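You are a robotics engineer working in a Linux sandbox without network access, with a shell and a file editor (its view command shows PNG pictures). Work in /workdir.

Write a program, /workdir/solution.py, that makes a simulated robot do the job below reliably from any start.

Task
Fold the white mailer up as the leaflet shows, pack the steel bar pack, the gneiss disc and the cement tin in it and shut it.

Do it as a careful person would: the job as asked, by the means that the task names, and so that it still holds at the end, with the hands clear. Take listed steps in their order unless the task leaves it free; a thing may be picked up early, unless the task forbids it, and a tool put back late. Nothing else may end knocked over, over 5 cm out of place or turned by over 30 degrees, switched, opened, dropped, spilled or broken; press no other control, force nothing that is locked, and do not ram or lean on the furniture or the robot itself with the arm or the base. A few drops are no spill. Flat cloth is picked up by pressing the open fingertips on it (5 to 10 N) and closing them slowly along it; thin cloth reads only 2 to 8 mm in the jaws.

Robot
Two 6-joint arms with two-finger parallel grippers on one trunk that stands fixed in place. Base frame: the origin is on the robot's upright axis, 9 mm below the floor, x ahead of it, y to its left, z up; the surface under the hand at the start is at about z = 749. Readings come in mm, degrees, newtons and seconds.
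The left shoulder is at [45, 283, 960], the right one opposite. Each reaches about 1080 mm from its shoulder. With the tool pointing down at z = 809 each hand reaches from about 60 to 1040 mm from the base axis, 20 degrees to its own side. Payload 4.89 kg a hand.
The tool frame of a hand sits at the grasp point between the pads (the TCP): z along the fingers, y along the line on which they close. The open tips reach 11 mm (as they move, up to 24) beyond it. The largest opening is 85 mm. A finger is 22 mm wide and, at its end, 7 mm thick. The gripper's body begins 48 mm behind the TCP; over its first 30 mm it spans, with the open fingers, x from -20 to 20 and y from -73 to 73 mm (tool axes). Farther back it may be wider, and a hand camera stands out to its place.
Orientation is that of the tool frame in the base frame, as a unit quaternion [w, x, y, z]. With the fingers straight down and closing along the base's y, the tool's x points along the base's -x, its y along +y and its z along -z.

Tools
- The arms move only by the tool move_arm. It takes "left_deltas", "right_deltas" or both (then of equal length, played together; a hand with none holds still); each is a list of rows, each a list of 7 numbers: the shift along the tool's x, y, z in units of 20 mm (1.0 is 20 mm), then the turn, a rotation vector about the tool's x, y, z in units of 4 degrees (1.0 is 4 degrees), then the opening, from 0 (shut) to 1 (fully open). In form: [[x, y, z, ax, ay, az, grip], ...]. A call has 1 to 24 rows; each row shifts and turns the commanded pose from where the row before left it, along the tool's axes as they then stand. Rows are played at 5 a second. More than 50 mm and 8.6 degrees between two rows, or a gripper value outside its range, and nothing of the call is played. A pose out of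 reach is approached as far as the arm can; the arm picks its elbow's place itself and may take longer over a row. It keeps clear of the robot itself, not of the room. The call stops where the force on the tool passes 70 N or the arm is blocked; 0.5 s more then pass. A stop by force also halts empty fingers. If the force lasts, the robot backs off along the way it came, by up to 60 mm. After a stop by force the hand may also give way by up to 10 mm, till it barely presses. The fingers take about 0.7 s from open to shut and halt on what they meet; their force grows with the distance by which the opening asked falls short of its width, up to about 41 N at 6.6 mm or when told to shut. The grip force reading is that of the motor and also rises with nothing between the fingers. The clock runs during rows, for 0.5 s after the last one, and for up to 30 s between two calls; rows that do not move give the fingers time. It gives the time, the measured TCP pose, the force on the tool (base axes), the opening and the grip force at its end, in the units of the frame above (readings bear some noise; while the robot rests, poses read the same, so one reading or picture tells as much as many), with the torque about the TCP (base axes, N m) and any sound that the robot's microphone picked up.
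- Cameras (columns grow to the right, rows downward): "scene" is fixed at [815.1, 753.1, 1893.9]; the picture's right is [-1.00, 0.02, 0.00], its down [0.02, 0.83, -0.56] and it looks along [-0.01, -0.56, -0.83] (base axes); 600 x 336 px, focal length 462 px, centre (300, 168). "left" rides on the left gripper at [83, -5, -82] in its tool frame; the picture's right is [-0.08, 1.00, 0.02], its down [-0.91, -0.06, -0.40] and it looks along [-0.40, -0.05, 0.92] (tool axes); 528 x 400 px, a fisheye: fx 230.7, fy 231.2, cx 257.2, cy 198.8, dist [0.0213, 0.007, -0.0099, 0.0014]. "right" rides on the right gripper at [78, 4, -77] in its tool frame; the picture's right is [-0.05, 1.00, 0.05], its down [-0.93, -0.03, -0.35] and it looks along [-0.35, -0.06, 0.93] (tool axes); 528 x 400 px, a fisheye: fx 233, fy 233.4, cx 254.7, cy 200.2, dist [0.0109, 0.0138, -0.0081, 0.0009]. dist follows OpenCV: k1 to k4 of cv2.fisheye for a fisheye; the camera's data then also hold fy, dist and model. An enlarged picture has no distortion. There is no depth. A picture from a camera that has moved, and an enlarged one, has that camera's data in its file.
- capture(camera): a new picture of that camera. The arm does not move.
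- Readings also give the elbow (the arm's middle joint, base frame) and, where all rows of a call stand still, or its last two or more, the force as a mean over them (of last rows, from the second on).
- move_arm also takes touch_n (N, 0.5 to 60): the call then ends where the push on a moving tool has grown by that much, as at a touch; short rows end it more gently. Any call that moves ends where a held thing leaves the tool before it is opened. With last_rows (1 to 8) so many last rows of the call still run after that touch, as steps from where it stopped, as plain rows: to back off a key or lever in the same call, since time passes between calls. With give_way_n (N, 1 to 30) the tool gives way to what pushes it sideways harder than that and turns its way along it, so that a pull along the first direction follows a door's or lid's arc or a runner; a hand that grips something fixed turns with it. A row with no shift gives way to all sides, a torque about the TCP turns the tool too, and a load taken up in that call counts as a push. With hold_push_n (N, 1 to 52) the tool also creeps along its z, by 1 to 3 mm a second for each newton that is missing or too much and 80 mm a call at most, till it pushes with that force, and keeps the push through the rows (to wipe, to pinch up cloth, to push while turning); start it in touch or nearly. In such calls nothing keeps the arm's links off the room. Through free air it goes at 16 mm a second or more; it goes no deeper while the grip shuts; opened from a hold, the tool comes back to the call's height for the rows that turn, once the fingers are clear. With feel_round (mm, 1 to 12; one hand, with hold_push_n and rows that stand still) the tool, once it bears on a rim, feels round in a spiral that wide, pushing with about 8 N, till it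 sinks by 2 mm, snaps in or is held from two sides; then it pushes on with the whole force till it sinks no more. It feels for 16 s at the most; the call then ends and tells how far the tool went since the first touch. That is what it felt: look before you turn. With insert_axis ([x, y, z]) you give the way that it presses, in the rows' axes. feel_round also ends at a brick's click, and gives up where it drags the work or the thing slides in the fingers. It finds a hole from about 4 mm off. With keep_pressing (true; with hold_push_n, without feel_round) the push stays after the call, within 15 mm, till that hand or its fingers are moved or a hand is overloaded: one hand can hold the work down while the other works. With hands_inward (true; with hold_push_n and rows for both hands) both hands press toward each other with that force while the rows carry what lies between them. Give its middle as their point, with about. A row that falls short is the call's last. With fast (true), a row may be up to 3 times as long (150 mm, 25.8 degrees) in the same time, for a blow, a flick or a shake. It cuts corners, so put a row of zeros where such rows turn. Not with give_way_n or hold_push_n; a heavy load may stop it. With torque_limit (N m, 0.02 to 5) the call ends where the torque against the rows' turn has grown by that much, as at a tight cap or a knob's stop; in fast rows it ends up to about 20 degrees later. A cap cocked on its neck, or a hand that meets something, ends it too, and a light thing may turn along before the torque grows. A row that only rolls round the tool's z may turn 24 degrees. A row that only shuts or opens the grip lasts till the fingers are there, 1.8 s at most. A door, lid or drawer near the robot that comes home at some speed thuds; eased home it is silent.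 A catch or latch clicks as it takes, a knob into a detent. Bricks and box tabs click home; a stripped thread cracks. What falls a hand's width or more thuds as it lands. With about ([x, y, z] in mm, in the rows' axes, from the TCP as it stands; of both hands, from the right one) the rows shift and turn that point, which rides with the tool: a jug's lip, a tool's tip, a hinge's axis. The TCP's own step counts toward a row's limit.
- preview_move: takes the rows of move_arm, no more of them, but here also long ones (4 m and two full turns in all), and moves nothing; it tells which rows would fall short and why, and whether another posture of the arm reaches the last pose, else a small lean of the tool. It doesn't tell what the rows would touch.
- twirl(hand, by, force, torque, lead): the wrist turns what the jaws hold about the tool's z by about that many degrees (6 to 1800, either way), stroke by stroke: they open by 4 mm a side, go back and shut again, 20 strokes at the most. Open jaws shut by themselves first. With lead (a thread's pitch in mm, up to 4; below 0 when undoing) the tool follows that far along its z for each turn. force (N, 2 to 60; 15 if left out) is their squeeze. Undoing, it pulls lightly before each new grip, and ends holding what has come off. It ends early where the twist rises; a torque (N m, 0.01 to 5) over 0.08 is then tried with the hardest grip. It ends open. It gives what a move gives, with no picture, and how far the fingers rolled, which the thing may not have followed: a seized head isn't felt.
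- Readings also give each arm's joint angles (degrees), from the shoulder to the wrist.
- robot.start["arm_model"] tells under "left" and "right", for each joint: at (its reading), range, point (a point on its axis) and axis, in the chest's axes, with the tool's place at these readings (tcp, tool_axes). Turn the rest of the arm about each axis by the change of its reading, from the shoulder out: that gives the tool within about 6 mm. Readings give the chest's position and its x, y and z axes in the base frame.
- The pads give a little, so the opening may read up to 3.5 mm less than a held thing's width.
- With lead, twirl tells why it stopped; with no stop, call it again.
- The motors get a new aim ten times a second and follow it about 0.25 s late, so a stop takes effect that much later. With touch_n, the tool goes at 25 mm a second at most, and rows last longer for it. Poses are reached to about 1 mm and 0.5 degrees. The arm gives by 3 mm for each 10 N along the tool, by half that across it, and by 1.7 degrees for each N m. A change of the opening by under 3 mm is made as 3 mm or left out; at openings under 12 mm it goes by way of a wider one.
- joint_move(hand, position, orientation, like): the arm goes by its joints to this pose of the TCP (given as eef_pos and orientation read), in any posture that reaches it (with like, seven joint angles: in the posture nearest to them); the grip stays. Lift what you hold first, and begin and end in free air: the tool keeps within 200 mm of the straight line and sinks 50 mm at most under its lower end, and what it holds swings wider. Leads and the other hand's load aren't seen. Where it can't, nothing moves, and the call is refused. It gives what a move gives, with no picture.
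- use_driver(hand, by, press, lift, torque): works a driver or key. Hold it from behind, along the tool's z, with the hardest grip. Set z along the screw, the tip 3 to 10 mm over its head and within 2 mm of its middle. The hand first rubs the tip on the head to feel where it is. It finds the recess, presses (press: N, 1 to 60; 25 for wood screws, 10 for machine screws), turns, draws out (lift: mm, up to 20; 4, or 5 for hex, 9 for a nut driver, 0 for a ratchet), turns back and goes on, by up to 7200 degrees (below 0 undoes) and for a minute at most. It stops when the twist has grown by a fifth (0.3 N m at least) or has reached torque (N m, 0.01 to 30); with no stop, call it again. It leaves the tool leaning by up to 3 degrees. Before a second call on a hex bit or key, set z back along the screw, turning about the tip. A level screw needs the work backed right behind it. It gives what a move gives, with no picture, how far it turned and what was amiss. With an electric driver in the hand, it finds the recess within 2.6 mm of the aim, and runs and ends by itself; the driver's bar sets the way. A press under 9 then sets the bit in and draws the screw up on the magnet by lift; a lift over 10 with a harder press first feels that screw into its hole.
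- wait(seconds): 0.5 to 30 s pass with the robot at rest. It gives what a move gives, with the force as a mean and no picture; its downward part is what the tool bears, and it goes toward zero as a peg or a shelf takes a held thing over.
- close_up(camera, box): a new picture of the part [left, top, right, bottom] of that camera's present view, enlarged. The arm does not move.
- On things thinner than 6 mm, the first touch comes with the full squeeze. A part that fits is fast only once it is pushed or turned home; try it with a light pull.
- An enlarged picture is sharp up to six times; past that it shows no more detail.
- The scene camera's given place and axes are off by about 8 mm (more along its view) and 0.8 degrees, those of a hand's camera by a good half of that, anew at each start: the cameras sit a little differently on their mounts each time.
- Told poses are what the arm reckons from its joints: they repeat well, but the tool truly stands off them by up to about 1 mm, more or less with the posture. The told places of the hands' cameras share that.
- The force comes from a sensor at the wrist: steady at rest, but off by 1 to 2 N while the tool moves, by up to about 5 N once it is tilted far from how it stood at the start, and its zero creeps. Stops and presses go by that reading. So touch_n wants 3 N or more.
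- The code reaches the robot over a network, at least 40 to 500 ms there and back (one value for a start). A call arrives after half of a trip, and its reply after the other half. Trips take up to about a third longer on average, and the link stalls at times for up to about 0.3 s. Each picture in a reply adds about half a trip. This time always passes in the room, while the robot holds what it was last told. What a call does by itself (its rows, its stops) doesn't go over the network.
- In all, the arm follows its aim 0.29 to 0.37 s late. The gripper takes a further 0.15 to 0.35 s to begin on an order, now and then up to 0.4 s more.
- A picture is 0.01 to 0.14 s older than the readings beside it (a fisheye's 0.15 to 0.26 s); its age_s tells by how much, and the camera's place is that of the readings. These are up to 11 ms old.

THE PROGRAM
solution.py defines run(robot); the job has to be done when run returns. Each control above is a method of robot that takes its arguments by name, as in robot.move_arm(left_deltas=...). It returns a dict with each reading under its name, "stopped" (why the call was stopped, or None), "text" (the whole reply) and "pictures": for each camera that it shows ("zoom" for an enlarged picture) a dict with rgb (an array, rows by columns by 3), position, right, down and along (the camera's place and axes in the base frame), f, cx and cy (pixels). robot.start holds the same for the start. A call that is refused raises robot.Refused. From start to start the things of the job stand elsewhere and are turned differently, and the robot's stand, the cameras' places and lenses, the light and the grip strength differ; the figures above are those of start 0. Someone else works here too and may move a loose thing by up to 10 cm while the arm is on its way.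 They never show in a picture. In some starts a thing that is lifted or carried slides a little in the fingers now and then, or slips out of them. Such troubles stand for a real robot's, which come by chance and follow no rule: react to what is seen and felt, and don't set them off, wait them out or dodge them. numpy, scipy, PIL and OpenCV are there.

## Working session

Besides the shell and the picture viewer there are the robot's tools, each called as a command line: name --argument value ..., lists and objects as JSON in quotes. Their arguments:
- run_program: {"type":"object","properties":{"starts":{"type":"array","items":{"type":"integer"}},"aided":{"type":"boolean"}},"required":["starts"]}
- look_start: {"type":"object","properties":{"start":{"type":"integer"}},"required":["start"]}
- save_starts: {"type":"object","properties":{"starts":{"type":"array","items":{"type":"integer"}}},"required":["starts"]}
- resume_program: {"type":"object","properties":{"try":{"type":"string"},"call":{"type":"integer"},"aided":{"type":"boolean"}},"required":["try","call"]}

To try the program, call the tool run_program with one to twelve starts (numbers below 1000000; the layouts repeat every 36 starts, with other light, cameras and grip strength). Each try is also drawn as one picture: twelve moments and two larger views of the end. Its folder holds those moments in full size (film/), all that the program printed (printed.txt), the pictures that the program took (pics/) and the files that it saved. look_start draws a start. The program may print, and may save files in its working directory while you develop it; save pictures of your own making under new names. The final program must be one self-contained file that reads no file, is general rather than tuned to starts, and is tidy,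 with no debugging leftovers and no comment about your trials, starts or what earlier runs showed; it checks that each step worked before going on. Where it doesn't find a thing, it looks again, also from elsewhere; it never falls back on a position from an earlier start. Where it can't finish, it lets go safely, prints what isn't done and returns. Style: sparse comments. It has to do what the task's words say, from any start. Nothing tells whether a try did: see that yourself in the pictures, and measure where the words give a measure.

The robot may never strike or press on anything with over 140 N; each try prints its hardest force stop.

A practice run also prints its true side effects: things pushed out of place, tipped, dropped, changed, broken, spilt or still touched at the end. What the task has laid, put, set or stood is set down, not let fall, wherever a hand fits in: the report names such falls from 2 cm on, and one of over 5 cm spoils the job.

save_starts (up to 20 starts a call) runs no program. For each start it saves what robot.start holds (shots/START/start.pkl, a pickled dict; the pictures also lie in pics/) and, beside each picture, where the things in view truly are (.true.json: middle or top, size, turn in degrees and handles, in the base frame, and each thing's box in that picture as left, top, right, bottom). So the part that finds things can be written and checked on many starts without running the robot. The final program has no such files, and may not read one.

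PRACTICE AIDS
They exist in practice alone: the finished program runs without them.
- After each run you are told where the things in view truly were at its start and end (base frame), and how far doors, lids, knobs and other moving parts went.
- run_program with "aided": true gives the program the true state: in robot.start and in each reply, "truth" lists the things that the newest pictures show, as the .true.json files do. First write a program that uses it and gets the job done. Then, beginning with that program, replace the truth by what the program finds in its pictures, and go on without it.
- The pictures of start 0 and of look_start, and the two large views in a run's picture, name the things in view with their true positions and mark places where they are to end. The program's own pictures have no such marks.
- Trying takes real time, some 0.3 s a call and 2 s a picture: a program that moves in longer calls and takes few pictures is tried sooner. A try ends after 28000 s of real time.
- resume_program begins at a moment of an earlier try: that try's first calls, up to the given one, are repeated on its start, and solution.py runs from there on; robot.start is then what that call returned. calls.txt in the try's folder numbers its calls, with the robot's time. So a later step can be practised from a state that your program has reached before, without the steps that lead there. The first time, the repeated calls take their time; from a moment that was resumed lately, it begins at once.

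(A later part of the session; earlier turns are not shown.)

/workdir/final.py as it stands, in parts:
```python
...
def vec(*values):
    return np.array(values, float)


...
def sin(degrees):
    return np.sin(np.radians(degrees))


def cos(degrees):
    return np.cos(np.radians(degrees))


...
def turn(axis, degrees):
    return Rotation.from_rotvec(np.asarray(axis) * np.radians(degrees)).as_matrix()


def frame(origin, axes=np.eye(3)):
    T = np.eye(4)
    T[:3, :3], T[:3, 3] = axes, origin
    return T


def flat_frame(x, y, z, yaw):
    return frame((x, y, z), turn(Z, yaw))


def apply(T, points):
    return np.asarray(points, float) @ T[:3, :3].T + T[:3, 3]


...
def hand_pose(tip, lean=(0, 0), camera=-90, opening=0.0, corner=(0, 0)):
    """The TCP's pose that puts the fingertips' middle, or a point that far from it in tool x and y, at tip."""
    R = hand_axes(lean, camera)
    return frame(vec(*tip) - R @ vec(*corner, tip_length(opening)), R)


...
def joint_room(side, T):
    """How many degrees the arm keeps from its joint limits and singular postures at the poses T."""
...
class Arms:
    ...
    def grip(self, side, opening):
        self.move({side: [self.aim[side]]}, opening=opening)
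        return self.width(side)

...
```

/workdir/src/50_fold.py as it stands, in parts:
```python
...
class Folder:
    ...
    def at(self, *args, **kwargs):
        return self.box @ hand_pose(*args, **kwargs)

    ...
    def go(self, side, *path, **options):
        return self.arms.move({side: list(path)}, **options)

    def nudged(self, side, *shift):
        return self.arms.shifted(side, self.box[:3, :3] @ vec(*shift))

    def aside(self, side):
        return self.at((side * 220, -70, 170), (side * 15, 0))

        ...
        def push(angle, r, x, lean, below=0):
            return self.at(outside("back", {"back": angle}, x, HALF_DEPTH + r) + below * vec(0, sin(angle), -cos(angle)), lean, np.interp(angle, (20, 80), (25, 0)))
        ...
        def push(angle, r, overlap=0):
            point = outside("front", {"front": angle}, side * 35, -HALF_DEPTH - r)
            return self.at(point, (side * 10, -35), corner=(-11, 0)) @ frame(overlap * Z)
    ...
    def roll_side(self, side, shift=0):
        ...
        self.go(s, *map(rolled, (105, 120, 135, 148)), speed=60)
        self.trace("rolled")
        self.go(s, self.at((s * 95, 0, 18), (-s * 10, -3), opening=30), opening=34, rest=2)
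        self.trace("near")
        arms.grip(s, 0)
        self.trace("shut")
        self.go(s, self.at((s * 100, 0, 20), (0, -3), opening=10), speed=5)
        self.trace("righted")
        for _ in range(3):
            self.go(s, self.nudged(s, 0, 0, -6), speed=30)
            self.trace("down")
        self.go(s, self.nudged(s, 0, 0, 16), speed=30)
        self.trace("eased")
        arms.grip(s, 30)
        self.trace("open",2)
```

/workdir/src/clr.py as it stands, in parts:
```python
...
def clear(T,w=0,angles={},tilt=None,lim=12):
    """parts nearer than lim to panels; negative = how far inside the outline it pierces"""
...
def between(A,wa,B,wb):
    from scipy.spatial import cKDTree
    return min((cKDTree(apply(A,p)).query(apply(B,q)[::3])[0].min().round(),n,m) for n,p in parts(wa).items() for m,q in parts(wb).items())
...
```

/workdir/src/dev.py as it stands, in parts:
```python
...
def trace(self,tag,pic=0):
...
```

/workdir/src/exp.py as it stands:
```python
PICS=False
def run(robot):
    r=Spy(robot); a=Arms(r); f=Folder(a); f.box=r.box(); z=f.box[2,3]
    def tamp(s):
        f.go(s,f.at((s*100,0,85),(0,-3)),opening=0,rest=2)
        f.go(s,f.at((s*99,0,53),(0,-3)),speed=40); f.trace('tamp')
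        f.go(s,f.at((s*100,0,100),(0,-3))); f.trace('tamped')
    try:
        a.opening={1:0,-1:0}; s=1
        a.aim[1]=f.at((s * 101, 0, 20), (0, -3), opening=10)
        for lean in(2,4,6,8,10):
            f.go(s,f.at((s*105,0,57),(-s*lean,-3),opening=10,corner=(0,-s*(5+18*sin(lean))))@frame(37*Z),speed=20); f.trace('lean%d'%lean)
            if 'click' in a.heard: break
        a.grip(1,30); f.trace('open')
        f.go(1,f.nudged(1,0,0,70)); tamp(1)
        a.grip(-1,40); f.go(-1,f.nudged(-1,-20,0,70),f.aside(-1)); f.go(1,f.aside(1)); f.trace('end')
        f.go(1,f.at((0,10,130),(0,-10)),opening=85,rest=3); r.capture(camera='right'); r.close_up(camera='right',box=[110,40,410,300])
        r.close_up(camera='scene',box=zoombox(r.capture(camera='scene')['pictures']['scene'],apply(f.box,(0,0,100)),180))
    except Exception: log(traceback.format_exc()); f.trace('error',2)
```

View /workdir/pics/m.png

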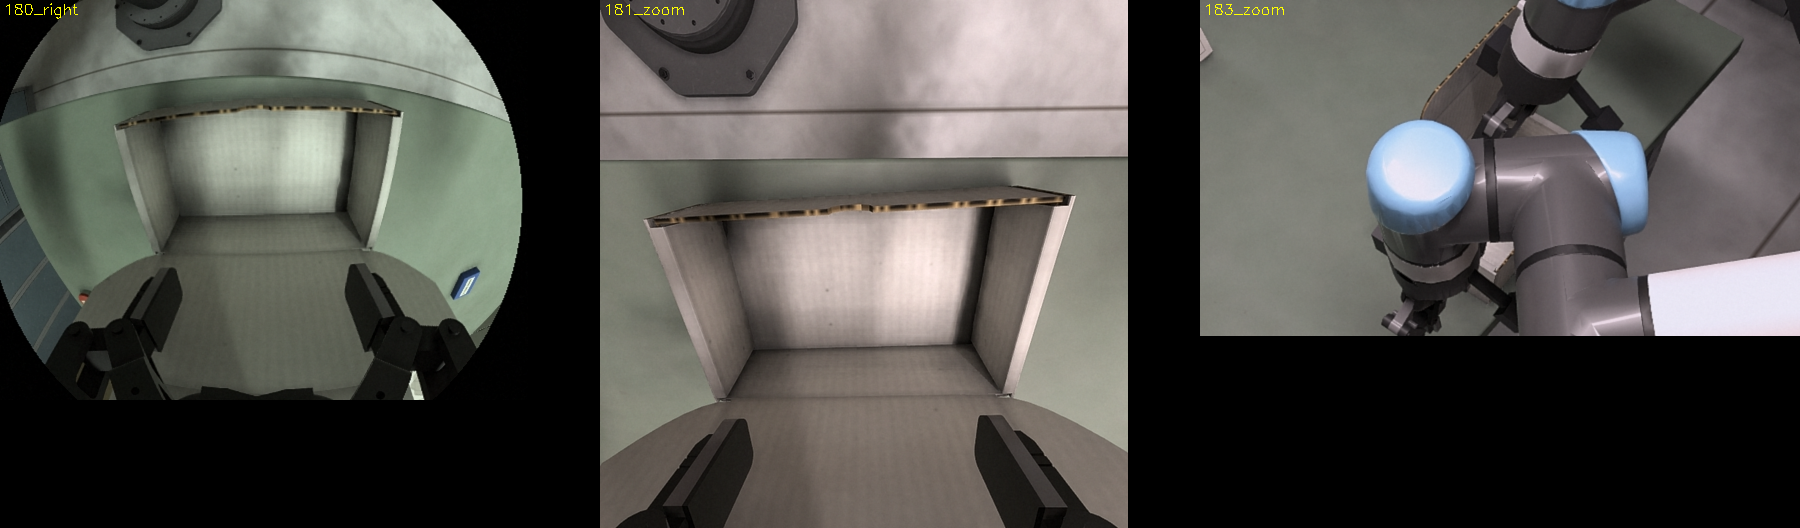

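```bash
cd /workdir
python3 - <<'EOF'
p='src/50_fold.py'; s=open(p).read()
a=s.index("        for _ in range(3):\n            self.go(s, self.nudged(s, 0, 0, -6)")
s=s[:a]+'''        arms.heard = ""
        for lean in (8, 11, 14):
            self.go(s, self.at((s * 104, 0, 59), (-s * lean, -3), opening=10, corner=(0, -s * (5 + 18 * sin(lean)))) @ frame(37 * Z), speed=10)
            self.trace("lean")
            if "click" in arms.heard:
                break
        arms.grip(s, 30)
        self.go(s, self.at((s * 100, 0, 85), (0, -3)))
        arms.grip(s, 0)
        self.go(s, self.at((s * 99, 0, 56), (0, -3)), speed=50)
        self.trace("tamp")
        self.go(s, self.at((s * 100, 0, 100), (0, -3)), self.aside(s))
'''
open(p,'w').write(s)
EOF
python3 - <<'EOF'
import sys; sys.path.insert(0,'/workdir/src')
from clr import *
A={'front':90,'back':90}
for s in(1,-1):
    for n in('front ear','back ear','outer','top','inner'): A[n,s]=90
boxes=[flat_frame(587,-29,749,-130),flat_frame(587+46,-29-39,749,-130),flat_frame(560,-70,735,-98)]
def room(s,T): return [int(joint_room(s,B@T)) for B in boxes]
for s in(1,-1):
    H=hand_pose((-s*40,61.5,214),(-s*25,0),90+90*s)
    print('holder',-s,room(-s,H),clear(H,3,A))
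    for w in(-10,20,60,90,120,150,178):
        tip=(s*(91.7+42*cos(w)+12*sin(w)),61.5-42*sin(w)+12*cos(w),138)
        lean=(s*np.interp(w,(0,90,180),(45,35,20)),np.interp(w,(0,60,180),(15,0,-35)))
        T=hand_pose(tip,lean,-90+s*np.interp(w,(0,90),(60,0)))
        print('  ',w,room(s,T),clear(T,0,{**A,('wing',s):w},lim=8),between(T,0,H,3))
    for f in(30,60,80,100):
      for side in(25,45):
        H=hand_pose((-s*40,61.5,214),(-s*side,0),90+90*s)
        R=turn(X,f); p=vec(0,61.5,184); T=frame(p-R@p,R)@H
        print('   flap',f,side,room(-s,T),apply(boxes[0]@T,(0,0,-242)).round(),clear(T,3,{**A,'flap':f,('wing',1):95,('wing',-1):95},lim=8)[40:])
EOF
```

```text
holder -1 [45, 27, 55] pad+1/flap -28, bak+1/flap 7, link+1/flap 3, pad-1/flap 0, bak-1/flap 7, link-1/flap 3
   -10 [27, 33, 36] pad+1/wing+1 -9, bak+1/wing+1 -10, pad-1/wing+1 3 (np.float64(168.0), 'pad+1', 'pad+1')
   20 [23, 29, 38] pad+1/wing+1 -4, bak+1/wing+1 -6, pad-1/wing+1 5 (np.float64(172.0), 'bak+1', 'pad+1')
   60 [22, 27, 37] pad+1/wing+1 2, bak+1/wing+1 1, pad-1/wing+1 8 (np.float64(157.0), 'link+1', 'pad-1')
   90 [24, 28, 31] pad+1/wing+1 4, bak+1/wing+1 3 (np.float64(138.0), 'link+1', 'pad-1')
   120 [29, 32, 28] pad+1/wing+1 1, bak+1/wing+1 2, pad-1/wing+1 6 (np.float64(113.0), 'link+1', 'pad-1')
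   150 [35, 37, 29] pad+1/wing+1 -11, bak+1/wing+1 4, pad-1/wing+1 2 (np.float64(88.0), 'link+1', 'pad-1')
   178 [39, 41, 30] pad+1/lid 3, pad+1/wing+1 1, pad-1/lid 2, pad-1/wing+1 1, bak-1/lid 8, bak-1/wing+1 7 (np.float64(68.0), 'link+1', 'pad-1')
   flap 30 25 [44, 45, 51] [ 628.  135. 1168.] p 3, pad-1/flap 0, bak-1/flap 7, link-1/flap 3
   flap 30 45 [27, 27, 38] [ 697.  176. 1122.] p -2, pad-1/flap 0, bak-1/flap 7, link-1/flap 0
   flap 60 25 [30, 32, 39] [ 552.  199. 1069.] p 3, pad-1/flap 0, bak-1/flap 7, link-1/flap 3
   flap 60 45 [11, 12, 40] [ 636.  228. 1042.]  0, pad-1/flap -26, bak-1/flap 7, link-1/flap 0
   flap 80 25 [23, 26, 26] [528. 220. 980.]  3, pad-1/flap -27, bak-1/flap 7, link-1/flap 3
   flap 80 45 [1, 3, 25] [616. 244. 971.] 0, pad-1/flap -28, bak-1/flap 7, link-1/flap -2, link-1/wing-1 3
   flap 100 25 [7, 16, 3] [528. 220. 886.] 3, pad-1/flap -28, bak-1/flap 7, link-1/flap 3
   flap 100 45 [1, 3, 5] [616. 244. 895.] 0, pad-1/flap -28, bak-1/flap 7, link-1/flap -2, link-1/wing-1 -10
holder 1 [49, 54, 55] pad+1/flap 0, bak+1/flap 7, link+1/flap 3, pad-1/flap -28, bak-1/flap 7, link-1/flap 3
   -10 [-15, -15, 36] pad+1/wing-1 3, pad-1/wing-1 -9, bak-1/wing-1 -10 (np.float64(168.0), 'pad-1', 'pad-1')
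   20 [21, -15, 38] pad+1/wing-1 5, pad-1/wing-1 -4, bak-1/wing-1 -6 (np.float64(172.0), 'bak-1', 'pad+1')
   60 [47, 32, 41] pad+1/wing-1 8, pad-1/wing-1 2, bak-1/wing-1 1 (np.float64(157.0), 'link-1', 'pad+1')
   90 [45, 45, 45] pad-1/wing-1 4, bak-1/wing-1 3 (np.float64(138.0), 'link-1', 'pad+1')
   120 [45, 45, 46] pad+1/wing-1 6, pad-1/wing-1 1, bak-1/wing-1 2 (np.float64(113.0), 'link-1', 'pad+1')
   150 [46, 46, 45] pad+1/wing-1 2, pad-1/wing-1 -11, bak-1/wing-1 4 (np.float64(88.0), 'link-1', 'pad+1')
   178 [47, 48, 46] pad+1/lid 2, pad+1/wing-1 1, bak+1/lid 8, bak+1/wing-1 7, pad-1/lid 3, pad-1/wing-1 1 (np.float64(68.0), 'link-1', 'pad+1')
   flap 30 25 [41, 43, 35] [ 432.  -98. 1168.] 3, pad-1/flap -28, bak-1/flap 7, link-1/flap 3
   flap 30 45 [30, 33, 30] [ 404. -173. 1122.] 0, pad-1/flap -28, bak-1/flap 7, link-1/flap -2
   flap 60 25 [38, 40, 24] [ 356.  -34. 1069.] 3, pad-1/flap -28, bak-1/flap 7, link-1/flap 3
   flap 60 45 [30, 32, 23] [ 343. -122. 1042.] p 0, pad-1/flap 0, bak-1/flap 7, link-1/flap 0
   flap 80 25 [25, 32, 14] [332. -14. 980.] p 3, pad-1/flap -8, bak-1/flap 7, link-1/flap 3
   flap 80 45 [21, 21, 11] [ 323. -105.  971.] p -2, link+1/wing+1 3, pad-1/flap 0, bak-1/flap 7, link-1/flap 0
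   flap 100 25 [5, 6, -9] [332. -14. 886.] p 3, pad-1/flap 0, bak-1/flap 7, link-1/flap 3
   flap 100 45 [1, 2, -10] [ 323. -105.  895.] p -2, link+1/wing+1 -10, pad-1/flap 0, bak-1/flap 7, link-1/flap 0
```

```bash
cd /workdir && ls && cat build.sh last.sh && wc -l src/*
```

```text
__pycache__
build.sh
final.py
last.sh
mont.py
pics
runs
shots
solution.py
src
start0
#!/bin/bash
cd /workdir; cat src/[1-9]*.py > final.py; if [ "$1" = final ]; then cp final.py solution.py; else cat final.py src/dev.py src/exp.py > solution.py; fi; python3 -m py_compile solution.py
#!/bin/bash
cd /workdir; d=$(ls -dt runs/* | head -1); echo $d; ls $d/pics | grep png | grep -v ^000 | tr '\n' ' '; echo; sed 's/the force on the tool changed by as much.*/touch/' $d/log.txt
  114 src/10_geom.py
  136 src/20_arms.py
  164 src/50_fold.py
   45 src/clr.py
   41 src/dev.py
   32 src/e1.py
   19 src/exp.py
   64 src/lib0.py
   20 src/off.py
  635 total
```

```bash
cd /workdir && cat src/10_geom.py src/20_arms.py
```

```text
"""Folds the white mailer as its leaflet shows, packs three things in it and shuts it.

Lengths are in mm, angles in degrees. The box frame lies on the table under the middle of
the mailer's floor: x to its right, y toward the lid, z up. A side is +1 (right) or -1 (left).
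"""
import cv2
import numpy as np
from scipy import ndimage
from scipy.optimize import least_squares
from scipy.spatial.transform import Rotation

X, Y, Z = np.eye(3)
HAND = {1: "right", -1: "left"}


class Failed(Exception):
    """A step did not work."""


def vec(*values):
    return np.array(values, float)


def unit(v):
    v = np.asarray(v, float)
    return v / np.linalg.norm(v, axis=-1, keepdims=True)


def sin(degrees):
    return np.sin(np.radians(degrees))


def cos(degrees):
    return np.cos(np.radians(degrees))


def bearing(v):
    return np.degrees(np.arctan2(v[..., 1], v[..., 0]))


def wrap(degrees):
    return (degrees + 180) % 360 - 180


def turn(axis, degrees):
    return Rotation.from_rotvec(np.asarray(axis) * np.radians(degrees)).as_matrix()


def frame(origin, axes=np.eye(3)):
    T = np.eye(4)
    T[:3, :3], T[:3, 3] = axes, origin
    return T


def flat_frame(x, y, z, yaw):
    return frame((x, y, z), turn(Z, yaw))


def apply(T, points):
    return np.asarray(points, float) @ T[:3, :3].T + T[:3, 3]


def lifted(points, z):
    points = np.asarray(points, float)
    return np.concatenate([points, np.full(points.shape[:-1] + (1,), float(z))], -1)


# ---------------------------------------------------------------- the mailer's die cut

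CARD = 3.0
HALF_DEPTH = 61.5
EAR_X, SIDE_X, TOP_X, INNER_X, END_X = 100.0, 103.3, 166.2, 173.1, 233.0
LID_Y, FLAP_Y, END_Y, WING_X = 124.5, 244.0, 301.0, 91.7
HEIGHT = 64.5


def die_cut():
    """Each panel's parent, a point of its crease, the crease's axis and its flat outline."""
    def both(half):
        return half + [(-x, y) for x, y in half[::-1]]

    d = HALF_DEPTH
    panels = {
        "floor": (None, (0, 0), X, both([(SIDE_X, -d), (SIDE_X, d)])),
        "front": ("floor", (0, -d), -X, both([(0.1, -113.7), (5.3, -115.1), (9.1, -119), (10.5, -124.2),
                                              (EAR_X, -124.2), (EAR_X, -d)])),
        "back": ("floor", (0, d), X, both([(EAR_X, d), (EAR_X, LID_Y)])),
        "lid": ("back", (0, LID_Y), X, both([(WING_X, LID_Y), (WING_X, FLAP_Y)])),
        "flap": ("lid", (0, FLAP_Y), X, both([(86.5, FLAP_Y), (86.5, 279), (83.6, 290), (75.5, 298), (64.5, END_Y)])),
    }
    ear = [(EAR_X, 64.6), (152.3, 64.6), (156.3, 68.5), (156.3, 106), (131.6, 120), (EAR_X, 122.2)]
    wing = [(WING_X, 128), (100, 129), (120, 143), (133, 159), (144.8, 179), (144.8, 220), (WING_X, 238.5)]
    for s in HAND:
        for name, parent, x, outline in (
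                ("front ear", "front", EAR_X, [(x, -y) for x, y in ear[::-1]]),
                ("back ear", "back", EAR_X, ear),
                ("wing", "lid", WING_X, wing),
                ("outer", "floor", SIDE_X, [(SIDE_X, -63), (TOP_X, -63), (TOP_X, 63), (SIDE_X, 63)]),
                ("top", ("outer", s), TOP_X, [(TOP_X, -59), (INNER_X, -58.7), (INNER_X, 58.7), (TOP_X, 59)]),
                ("inner", ("top", s), INNER_X, [(INNER_X, -58.7), (END_X, -55.5), (END_X, 55.5), (INNER_X, 58.7)])):
            panels[name, s] = (parent, (s * x, 0), -s * Y, [(s * u, v) for u, v in outline[::s]])
    return panels


PANELS = die_cut()


def panel_frames(angles):
    """What takes each flat panel to its place in the box frame, at these crease angles."""
    frames = {None: np.eye(4)}
    for name, (parent, crease, axis, _) in PANELS.items():
        R, pivot = turn(axis, angles.get(name, 0.0)), vec(*crease, CARD / 2)
        frames[name] = frames[parent] @ frame(pivot - R @ pivot, R)
    return frames


# ---------------------------------------------------------------- the arms

FULL_OPENING = 85.0
PAD = 7.0


def tip_length(opening):
    """How far the fingertips reach beyond the TCP."""
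    return np.sqrt(57.5 ** 2 - (opening / 2 - 5.5) ** 2) - 33.2


def hand_axes(lean=(0, 0), camera=-90):
    """Tool axes with the wrist leaning by so many degrees toward +x and +y, the camera at that bearing."""
    down = np.array([[1, 0, 0], [0, -1, 0], [0, 0, -1.0]])
    return turn(vec(-lean[1], lean[0], 0), 1) @ turn(Z, camera) @ down


def hand_pose(tip, lean=(0, 0), camera=-90, opening=0.0, corner=(0, 0)):
    """The TCP's pose that puts the fingertips' middle, or a point that far from it in tool x and y, at tip."""
    R = hand_axes(lean, camera)
    return frame(vec(*tip) - R @ vec(*corner, tip_length(opening)), R)


def lean_and_roll(T):
    """A hand's lean, and how far its camera is turned from facing the robot."""
    up = -T[:3, 2]
    lean = np.degrees(np.arccos(np.clip(up[2], -1, 1))) * up[:2] / (np.hypot(*up[:2]) + 1e-9)
    return vec(*lean, wrap(bearing(turn(vec(-lean[1], lean[0], 0), -1) @ T[:3, 0]) - 180))


def joint_room(side, T):
    """How many degrees the arm keeps from its joint limits and singular postures at the poses T."""
    mirror = vec(1, -side, 1)
    z, x = T[..., :3, 2] * mirror, T[..., :3, 0] * mirror
    wrist = T[..., :3, 3] * mirror - 242.1 * z - vec(60, 420, 960)
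    span = np.maximum(np.hypot(wrist[..., 0], wrist[..., 1]), 134.0)
    heading = bearing(wrist) + np.degrees(np.arcsin(133.9 / span))
    out = np.stack([cos(heading), sin(heading), 0 * heading], -1)
    across = np.cross(Z, out)
    link = unit(np.cross(z, across))
    end = wrist - 100 * link
    r, h = (end * out).sum(-1), end[..., 2]
    elbow = np.degrees(np.arccos(np.clip((r * r + h * h - 425 ** 2 - 392.3 ** 2) / (2 * 425 * 392.3), -1, 1)))
    shoulder = np.degrees(np.arctan2(r, h) - np.arctan2(392.3 * sin(elbow), 425 + 392.3 * cos(elbow)))
    pitch = shoulder + elbow + np.degrees(np.arctan2(link[..., 2], (link * out).sum(-1)))
    swing = np.degrees(np.arccos(np.abs((z * across).sum(-1))))
    roll = np.degrees(np.arccos(np.clip(-(x * link).sum(-1), -1, 1)))
    return np.minimum.reduce([elbow - 15, 160 - elbow, 112 - shoulder, 273 - pitch, swing - 10, 175 - roll])


class Arms:
    """Turns paths of poses in the base frame into move_arm calls."""

    def __init__(self, robot):
        self.robot, self.reading = robot, robot.start
        self.aim = {s: self.pose(s) for s in HAND}
        self.opening = {s: min(self.width(s), FULL_OPENING) for s in HAND}
        self.heard = ""

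    def pose(self, side):
        w, x, y, z = self.reading[HAND[side] + "_orientation"]
        return frame(self.reading[HAND[side] + "_eef_pos"], Rotation.from_quat([x, y, z, w]).as_matrix())

    def width(self, side):
        return self.reading[HAND[side] + "_grip_width"]

    def force(self, side):
        return vec(*self.reading[HAND[side] + "_wrist_force"])

    def tip(self, side):
        return apply(self.pose(side), (0, 0, tip_length(self.width(side))))

    def shifted(self, side, shift):
        return frame(shift) @ self.aim[side]

    def note(self, reading):
        self.reading = reading
        self.heard += " ".join(line for line in reading["text"].splitlines() if "sound" in line or "heard" in line)

    def wait(self, seconds):
        self.note(self.robot.wait(seconds=seconds))

    def rows(self, paths, speed):
        """Evenly timed poses along the paths, one list for each hand."""
        count = max(map(len, paths.values()))
        keys = {}
        for s, path in paths.items():
            poses = [self.aim[s], *path] + [path[-1]] * (count - len(path))
            keys[s] = np.array([[*T[:3, 3], *lean_and_roll(T)] for T in poses])
        steps = [np.diff(k, axis=0) for k in keys.values()]
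        cost = np.max([np.maximum(np.linalg.norm(d[:, :3], axis=1) / min(speed / 5, 45),
                                  (np.linalg.norm(d[:, 3:5], axis=1) + abs(d[:, 5])) / 8) for d in steps], axis=0)
        clock = np.r_[0, np.cumsum(cost + 1e-6)]
        ticks = np.linspace(0, clock[-1], int(np.ceil(clock[-1])) + 1)[1:]
        spaced = {s: np.array([np.interp(ticks, clock, column) for column in k.T]).T for s, k in keys.items()}
        return {s: [frame(k[:3], hand_axes(k[3:5], k[5] + 180)) for k in rows] for s, rows in spaced.items()}

    def move(self, paths, speed=200, opening=None, rest=0, **options):
        """Follows a path with each hand given. Returns whether a touch ended the move."""
        poses = {s: path + path[-1:] * rest for s, path in self.rows(paths, speed).items()}
        if opening is not None:
            self.opening.update({s: opening for s in paths})
        for first in range(0, len(next(iter(poses.values()))), 24):
            deltas = {}
            for s, path in poses.items():
                deltas[HAND[s] + "_deltas"] = rows = []
                for T in path[first:first + 24]:
                    step = np.linalg.inv(self.aim[s]) @ T
                    spin = Rotation.from_matrix(step[:3, :3]).as_rotvec(degrees=True)
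                    rows.append(np.r_[step[:3, 3] / 20, spin / 4, self.opening[s] / FULL_OPENING].tolist())
                    self.aim[s] = T
            self.note(self.robot.move_arm(**deltas, **options))
            stopped = self.reading["stopped"]
            if stopped or "hold_push_n" in options:
                self.aim.update({s: self.pose(s) for s in paths})
            if stopped and "as was asked" not in stopped:
                raise Failed("a move was stopped: " + stopped)
            if stopped:
                return True
        return False

    def grip(self, side, opening):
        self.move({side: [self.aim[side]]}, opening=opening)
        return self.width(side)

    def press(self, side, newtons):
        """Presses straight down, and goes on doing so until this hand is moved again."""
        down = self.aim[side][:3, :3].T @ -Z
        self.move({side: [self.aim[side]]}, rest=4, hold_push_n=newtons, keep_pressing=True, insert_axis=down.tolist())

    def let_up(self, side):
        """Ends a press, which has left the commanded pose deeper than the hand."""
        self.move({side: [self.shifted(side, 28 * Z)]})
        self.aim[side] = self.pose(side)
```

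```bash
cd /workdir && cat src/50_fold.py src/dev.py src/exp.py
```

```text
# ---------------------------------------------------------------- folding

def outside(name, angles, u, v):
    """Where the point (u, v) of a flat panel's underside is at these crease angles."""
    return apply(panel_frames(angles)[name], (u, v, 0))


class Folder:
    """The hands' strokes on the mailer, which lies at self.box."""

    def __init__(self, arms):
        self.arms, self.box = arms, np.eye(4)

    def at(self, *args, **kwargs):
        return self.box @ hand_pose(*args, **kwargs)

    def local(self, point):
        return apply(np.linalg.inv(self.box), point)

    def go(self, side, *path, **options):
        return self.arms.move({side: list(path)}, **options)

    def nudged(self, side, *shift):
        return self.arms.shifted(side, self.box[:3, :3] @ vec(*shift))

    def aside(self, side):
        return self.at((side * 220, -70, 170), (side * 15, 0))

    def raise_back(self):
        """Tips the blank over the table's edge to get a finger under the lid, then bends the back wall over."""
        arms = self.arms
        hold = dict(lean=(0, -50), opening=FULL_OPENING, corner=(11, 0))

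        def push(angle, r, x, lean, below=0):
            return self.at(outside("back", {"back": angle}, x, HALF_DEPTH + r) + below * vec(0, sin(angle), -cos(angle)), lean, np.interp(angle, (20, 80), (25, 0)))
        self.go(-1, self.at((0, -120, 90), **hold), self.at((0, -110, 15), **hold), opening=FULL_OPENING)
        self.go(1, self.at((140, 280, 110), (30, 10), 10), self.at((110, 285, 24), (42, 20), 25), opening=0)
        self.go(-1, self.at((0, -110, -7), **hold), speed=25)
        self.trace("tipped",1)
        self.go(1, self.at((68, 264, 24), (42, 20), 25), speed=100)
        self.trace("under")
        self.go(-1, self.at((0, -108, 25), **hold), self.at((0, -36, 35), **hold), self.at((0, -36, 6), **hold), speed=70)
        self.trace("resting")
        arms.press(-1, 35)
        self.trace("pressed",1)
        path = [push(a, 203 - a / 6, 68, (42, 20), 30 - a / 4) for a in range(20, 100, 10)]
        self.go(1, *path, speed=130)
        self.trace("upright",1)
        path = [push(105, 170, 50, (30, 25), 7), push(114, 110, 25, (15, 25), 7), push(114, 52, 5, (5, 25), 7), push(128, 52, 0, (0, 18), 6), push(142, 50, 0, (0, 10), 3), push(152, 48, 0, (0, 5), 3)]
        self.go(1, *path, speed=130)
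        self.trace("pushed")
        arms.wait(6)
        self.trace("held",1)
        self.go(1, push(120, 52, 0, (0, 25), 7), self.at((0, 100, 70), (0, 35), 0), self.at((60, 170, 110), (0, 30), 0),
                self.at((240, 150, 170), (15, 10), -45), self.aside(1))
        self.trace("back done",1)
        arms.let_up(-1)
        self.go(-1, self.nudged(-1, 0, -20, 50), self.aside(-1))

    def raise_front(self, side):
        arms = self.arms
        hold = dict(lean=(-side * 22, 0), corner=(0, side * PAD))
        def push(angle, r, overlap=0):
            point = outside("front", {"front": angle}, side * 35, -HALF_DEPTH - r)
            return self.at(point, (side * 10, -35), corner=(-11, 0)) @ frame(overlap * Z)
        arms.move({-side: [self.at((-side * 70, 0, 110), **hold), self.at((-side * 35, 14, 30), **hold), self.at((-side * 35, 14, 6), **hold)],
                   side: [self.at((side * 60, -170, 80), (0, -35)), push(-5, 85, 9), push(-5, 62, 9)]}, opening=0)
        arms.press(-side, 35)
        path = [push(a, 60, 9) for a in range(0, 55, 10)] + [push(a, 50) for a in np.linspace(60, 152, 9)]
        self.go(side, *path, speed=90)
        self.trace("pushed")
        arms.wait(6)
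        self.trace("held",1)
        self.go(side, push(110, 52), push(70, 62), self.at((side * 60, -130, 110), (0, -25)), self.aside(side))
        self.trace("front done")

    def hold_floor(self, side):
        hold = dict(lean=(side * 25, 0), corner=(0, -side * PAD))
        self.go(side, self.at((side * 75, -5, 110), **hold), self.at((side * 35, 0, 25), **hold), self.at((side * 35, 0, 6), **hold), opening=0)
        self.arms.press(side, 30)

    def fold_ear(self, side, end):
        """Sweeps the front (end -1) or back (end 1) ear well past square, so that it springs back to nearly square."""
        def sweep(angle, r=42):
            x = EAR_X + r * cos(angle) + 13 * sin(angle)
            y = HALF_DEPTH + 2 - r * sin(angle) + 13 * cos(angle)
            lean = np.interp(angle, (20, 100), (45 if end > 0 else 20, 20))
            return self.at((side * x, end * y, 20), (side * lean, np.interp(angle, (60, 120), (0, -8 if end > 0 else 0))))
        start = sweep(-30, 85)
        self.go(side, frame(90 * Z) @ sweep(-15, 120), start)
        self.go(side, *[sweep(a) for a in np.linspace(-35, 163, 12)], speed=90)
        self.trace("ear")
        self.arms.wait(3)
        self.go(side, sweep(110), sweep(75), frame(25 * Z) @ sweep(55, 65), self.at((side * 190, 0, 110), (side * 25, 0)))
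        self.trace("ear done")

    def pinch_front(self, side):
        """Takes the front wall between the fingers, upright, and returns the hand's pose in the box frame."""
        def pinch(y, z):
            return hand_pose((side * 50, y, z), (side * 25, 0), 90 - 90 * side)
        self.go(side, self.box @ pinch(-70, 110), self.box @ pinch(-68, 41), opening=45)
        self.go(side, self.box @ pinch(-66, 41), opening=16, rest=2)
        self.go(side, self.box @ pinch(-HALF_DEPTH, 41), opening=0, rest=2)
        return pinch(-HALF_DEPTH, 41)

    def roll_side(self, side, shift=0):
        arms, s = self.arms, side
        outer = ("outer", s)
        held = self.pinch_front(-s)
        self.trace("pinched")
        self.box = self.box @ frame(shift * Y)
        self.go(-s, self.box @ held, speed=100)
        self.trace("shifted")
        self.go(-s, self.box @ frame((34 if s < 0 else 20) * Z, turn(Y, -s * 5)) @ held, speed=80)
        self.trace("lifted",1)

        def push(angle, r, lean):
            point = outside(outer, {outer: angle}, s * (SIDE_X + r), 0)
            return self.at(point, (s * lean, 0), corner=(0, s * 13)) @ frame(25 * Z)
        self.go(s, self.at((s * 262, 0, 110), (s * 20, 0)), push(14, 155, 30), push(15, 131, 30), opening=0)
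        self.trace("under")
        self.go(-s, self.box @ held, speed=80)
        self.trace("lowered")
        self.go(s, *[push(a, 130, np.interp(a, (20, 80), (30, 15))) for a in range(20, 81, 10)], speed=120)
        self.trace("raised",1)
        wide = 52

        def finger(x, z, lean=0):
            return self.at((s * x, 0, z), (-s * lean, -3), opening=wide, corner=(0, s * wide / 2))

        def rolled(angle):
            r, lean = (np.interp(angle, (90, 155), ends) for ends in ((41, 52), (0, 10)))
            point = outside(("inner", s), {outer: 90, ("top", s): angle / 2, ("inner", s): angle / 2}, s * (INNER_X + r), 0)
            return finger(s * point[0], point[2], lean)
        arms.grip(s, wide)
        self.go(s, finger(112, 112), finger(88, 108), finger(68, 92), rolled(90), speed=70)
        self.trace("level",1)
        if s < 0:
            arms.grip(1, 40)
            self.go(1, self.nudged(1, 30, 0, 70), self.at((215, 20, 150), (35, 0), 0), self.at((200, 130, 135), (45, 0), 0), self.at((130, 130, 130), (45, 0), 0), opening=0)
            self.go(1, self.at((130, 70, 135), (45, 0), 0), speed=80)
            self.trace("upright",1)
        self.go(s, *map(rolled, (105, 120, 135, 148)), speed=60)
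        self.trace("rolled")
        self.go(s, self.at((s * 95, 0, 18), (-s * 10, -3), opening=30), opening=34, rest=2)
        self.trace("near")
        arms.grip(s, 0)
        self.trace("shut")
        self.go(s, self.at((s * 100, 0, 20), (0, -3), opening=10), speed=5)
        self.trace("righted")
        arms.heard = ""
        for lean in (8, 11, 14):
            self.go(s, self.at((s * 104, 0, 59), (-s * lean, -3), opening=10, corner=(0, -s * (5 + 18 * sin(lean)))) @ frame(37 * Z), speed=10)
            self.trace("lean")
            if "click" in arms.heard:
                break
        arms.grip(s, 30)
        self.go(s, self.at((s * 100, 0, 85), (0, -3)))
        arms.grip(s, 0)
        self.go(s, self.at((s * 99, 0, 56), (0, -3)), speed=50)
        self.trace("tamp")
        self.go(s, self.at((s * 100, 0, 100), (0, -3)), self.aside(s))


import time, traceback
np.set_printoptions(precision=1,suppress=True,linewidth=220)
LOG=open('log.txt','w')
def log(*a): print(*a,file=LOG,flush=True)
class Spy:
    def __init__(s,robot):
        s.r=robot; s.start=robot.start; s.Refused=robot.Refused; s.T={}; s.n=0; s.see(robot.start)
    def see(s,r):
        t=r.get('truth') or []
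        if isinstance(t,dict): t=t['things']
        s.live=[k['name'].replace('white mailer ','') for k in t]
        s.T.update(zip(s.live,t))
    def __getattr__(s,n):
        def f(**k):
            r=getattr(s.r,n)(**k); s.n+=1; s.see(r)
            for l in r['text'].splitlines():
                if n in('move_arm','wait') and not l.startswith(('left','right','chest','clock')) and 'as was asked' not in l: log('      >>',s.n,l[:150])
            return r
        return f
    def box(s):
        m=s.T['white mailer']; o=vec(*m['centre'][:2],m['foot_top_z'][0]); yaw=m['yaw']
        return flat_frame(*o,yaw)
    def angles(s):
        return ' '.join('%s=%.0f'%(''.join(w[0] for w in n.split()),s.T[n]['now']) for n in sorted(s.live) if abs(s.T[n].get('now',0))>=1)
def zoombox(cam,p,hw):
    d=p-cam['position']; z=d@cam['along']; u=cam['cx']+cam['f']*(d@cam['right'])/z; v=cam['cy']+cam['f']*(d@cam['down'])/z; w=cam['f']*hw/z
    return [max(0,int(u-w*1.78)),max(0,int(v-w)),min(600,int(u+w*1.78)),min(336,int(v+w))]
def trace(self,tag,pic=0):
    a=self.arms; r=a.robot
    if pic and PICS:
        if not hasattr(self,'_cam'): self._cam=r.capture(camera='scene')['pictures']['scene']
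        r.close_up(camera='scene',box=zoombox(self._cam,apply(self.box,(0,0,60)),150))
        if WATCH: r.close_up(camera='scene',box=zoombox(self._cam,apply(self.box,WATCH[0]),WATCH[1]))
    b=np.linalg.inv(self.box)@r.box()
    log('%3d %5.1f %-10s'%(r.n,a.reading['clock'],tag),*['%s%s e%.0f w%.0f F%s'%(HAND[h][0],self.local(a.tip(h)).round().astype(int),np.linalg.norm((a.pose(h)-a.aim[h])[:3,3]),a.width(h),(self.box[:3,:3].T@a.force(h)).round().astype(int)) for h in(-1,1)],
        'box',np.r_[b[:2,3],bearing(b[:3,0]),r.T['white mailer']['tilt']].round().astype(int),r.angles())
Folder.trace=trace
WATCH=None
PICS=True
PICS=False
def run(robot):
    r=Spy(robot); a=Arms(r); f=Folder(a); f.box=r.box(); z=f.box[2,3]
    def tamp(s):
        f.go(s,f.at((s*100,0,85),(0,-3)),opening=0,rest=2)
        f.go(s,f.at((s*99,0,53),(0,-3)),speed=40); f.trace('tamp')
        f.go(s,f.at((s*100,0,100),(0,-3))); f.trace('tamped')
    try:
        a.opening={1:0,-1:0}; s=1
        a.aim[1]=f.at((s * 101, 0, 20), (0, -3), opening=10)
        for lean in(2,4,6,8,10):
            f.go(s,f.at((s*105,0,57),(-s*lean,-3),opening=10,corner=(0,-s*(5+18*sin(lean))))@frame(37*Z),speed=20); f.trace('lean%d'%lean)
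            if 'click' in a.heard: break
        a.grip(1,30); f.trace('open')
        f.go(1,f.nudged(1,0,0,70)); tamp(1)
        a.grip(-1,40); f.go(-1,f.nudged(-1,-20,0,70),f.aside(-1)); f.go(1,f.aside(1)); f.trace('end')
        f.go(1,f.at((0,10,130),(0,-10)),opening=85,rest=3); r.capture(camera='right'); r.close_up(camera='right',box=[110,40,410,300])
        r.close_up(camera='scene',box=zoombox(r.capture(camera='scene')['pictures']['scene'],apply(f.box,(0,0,100)),180))
    except Exception: log(traceback.format_exc()); f.trace('error',2)
```

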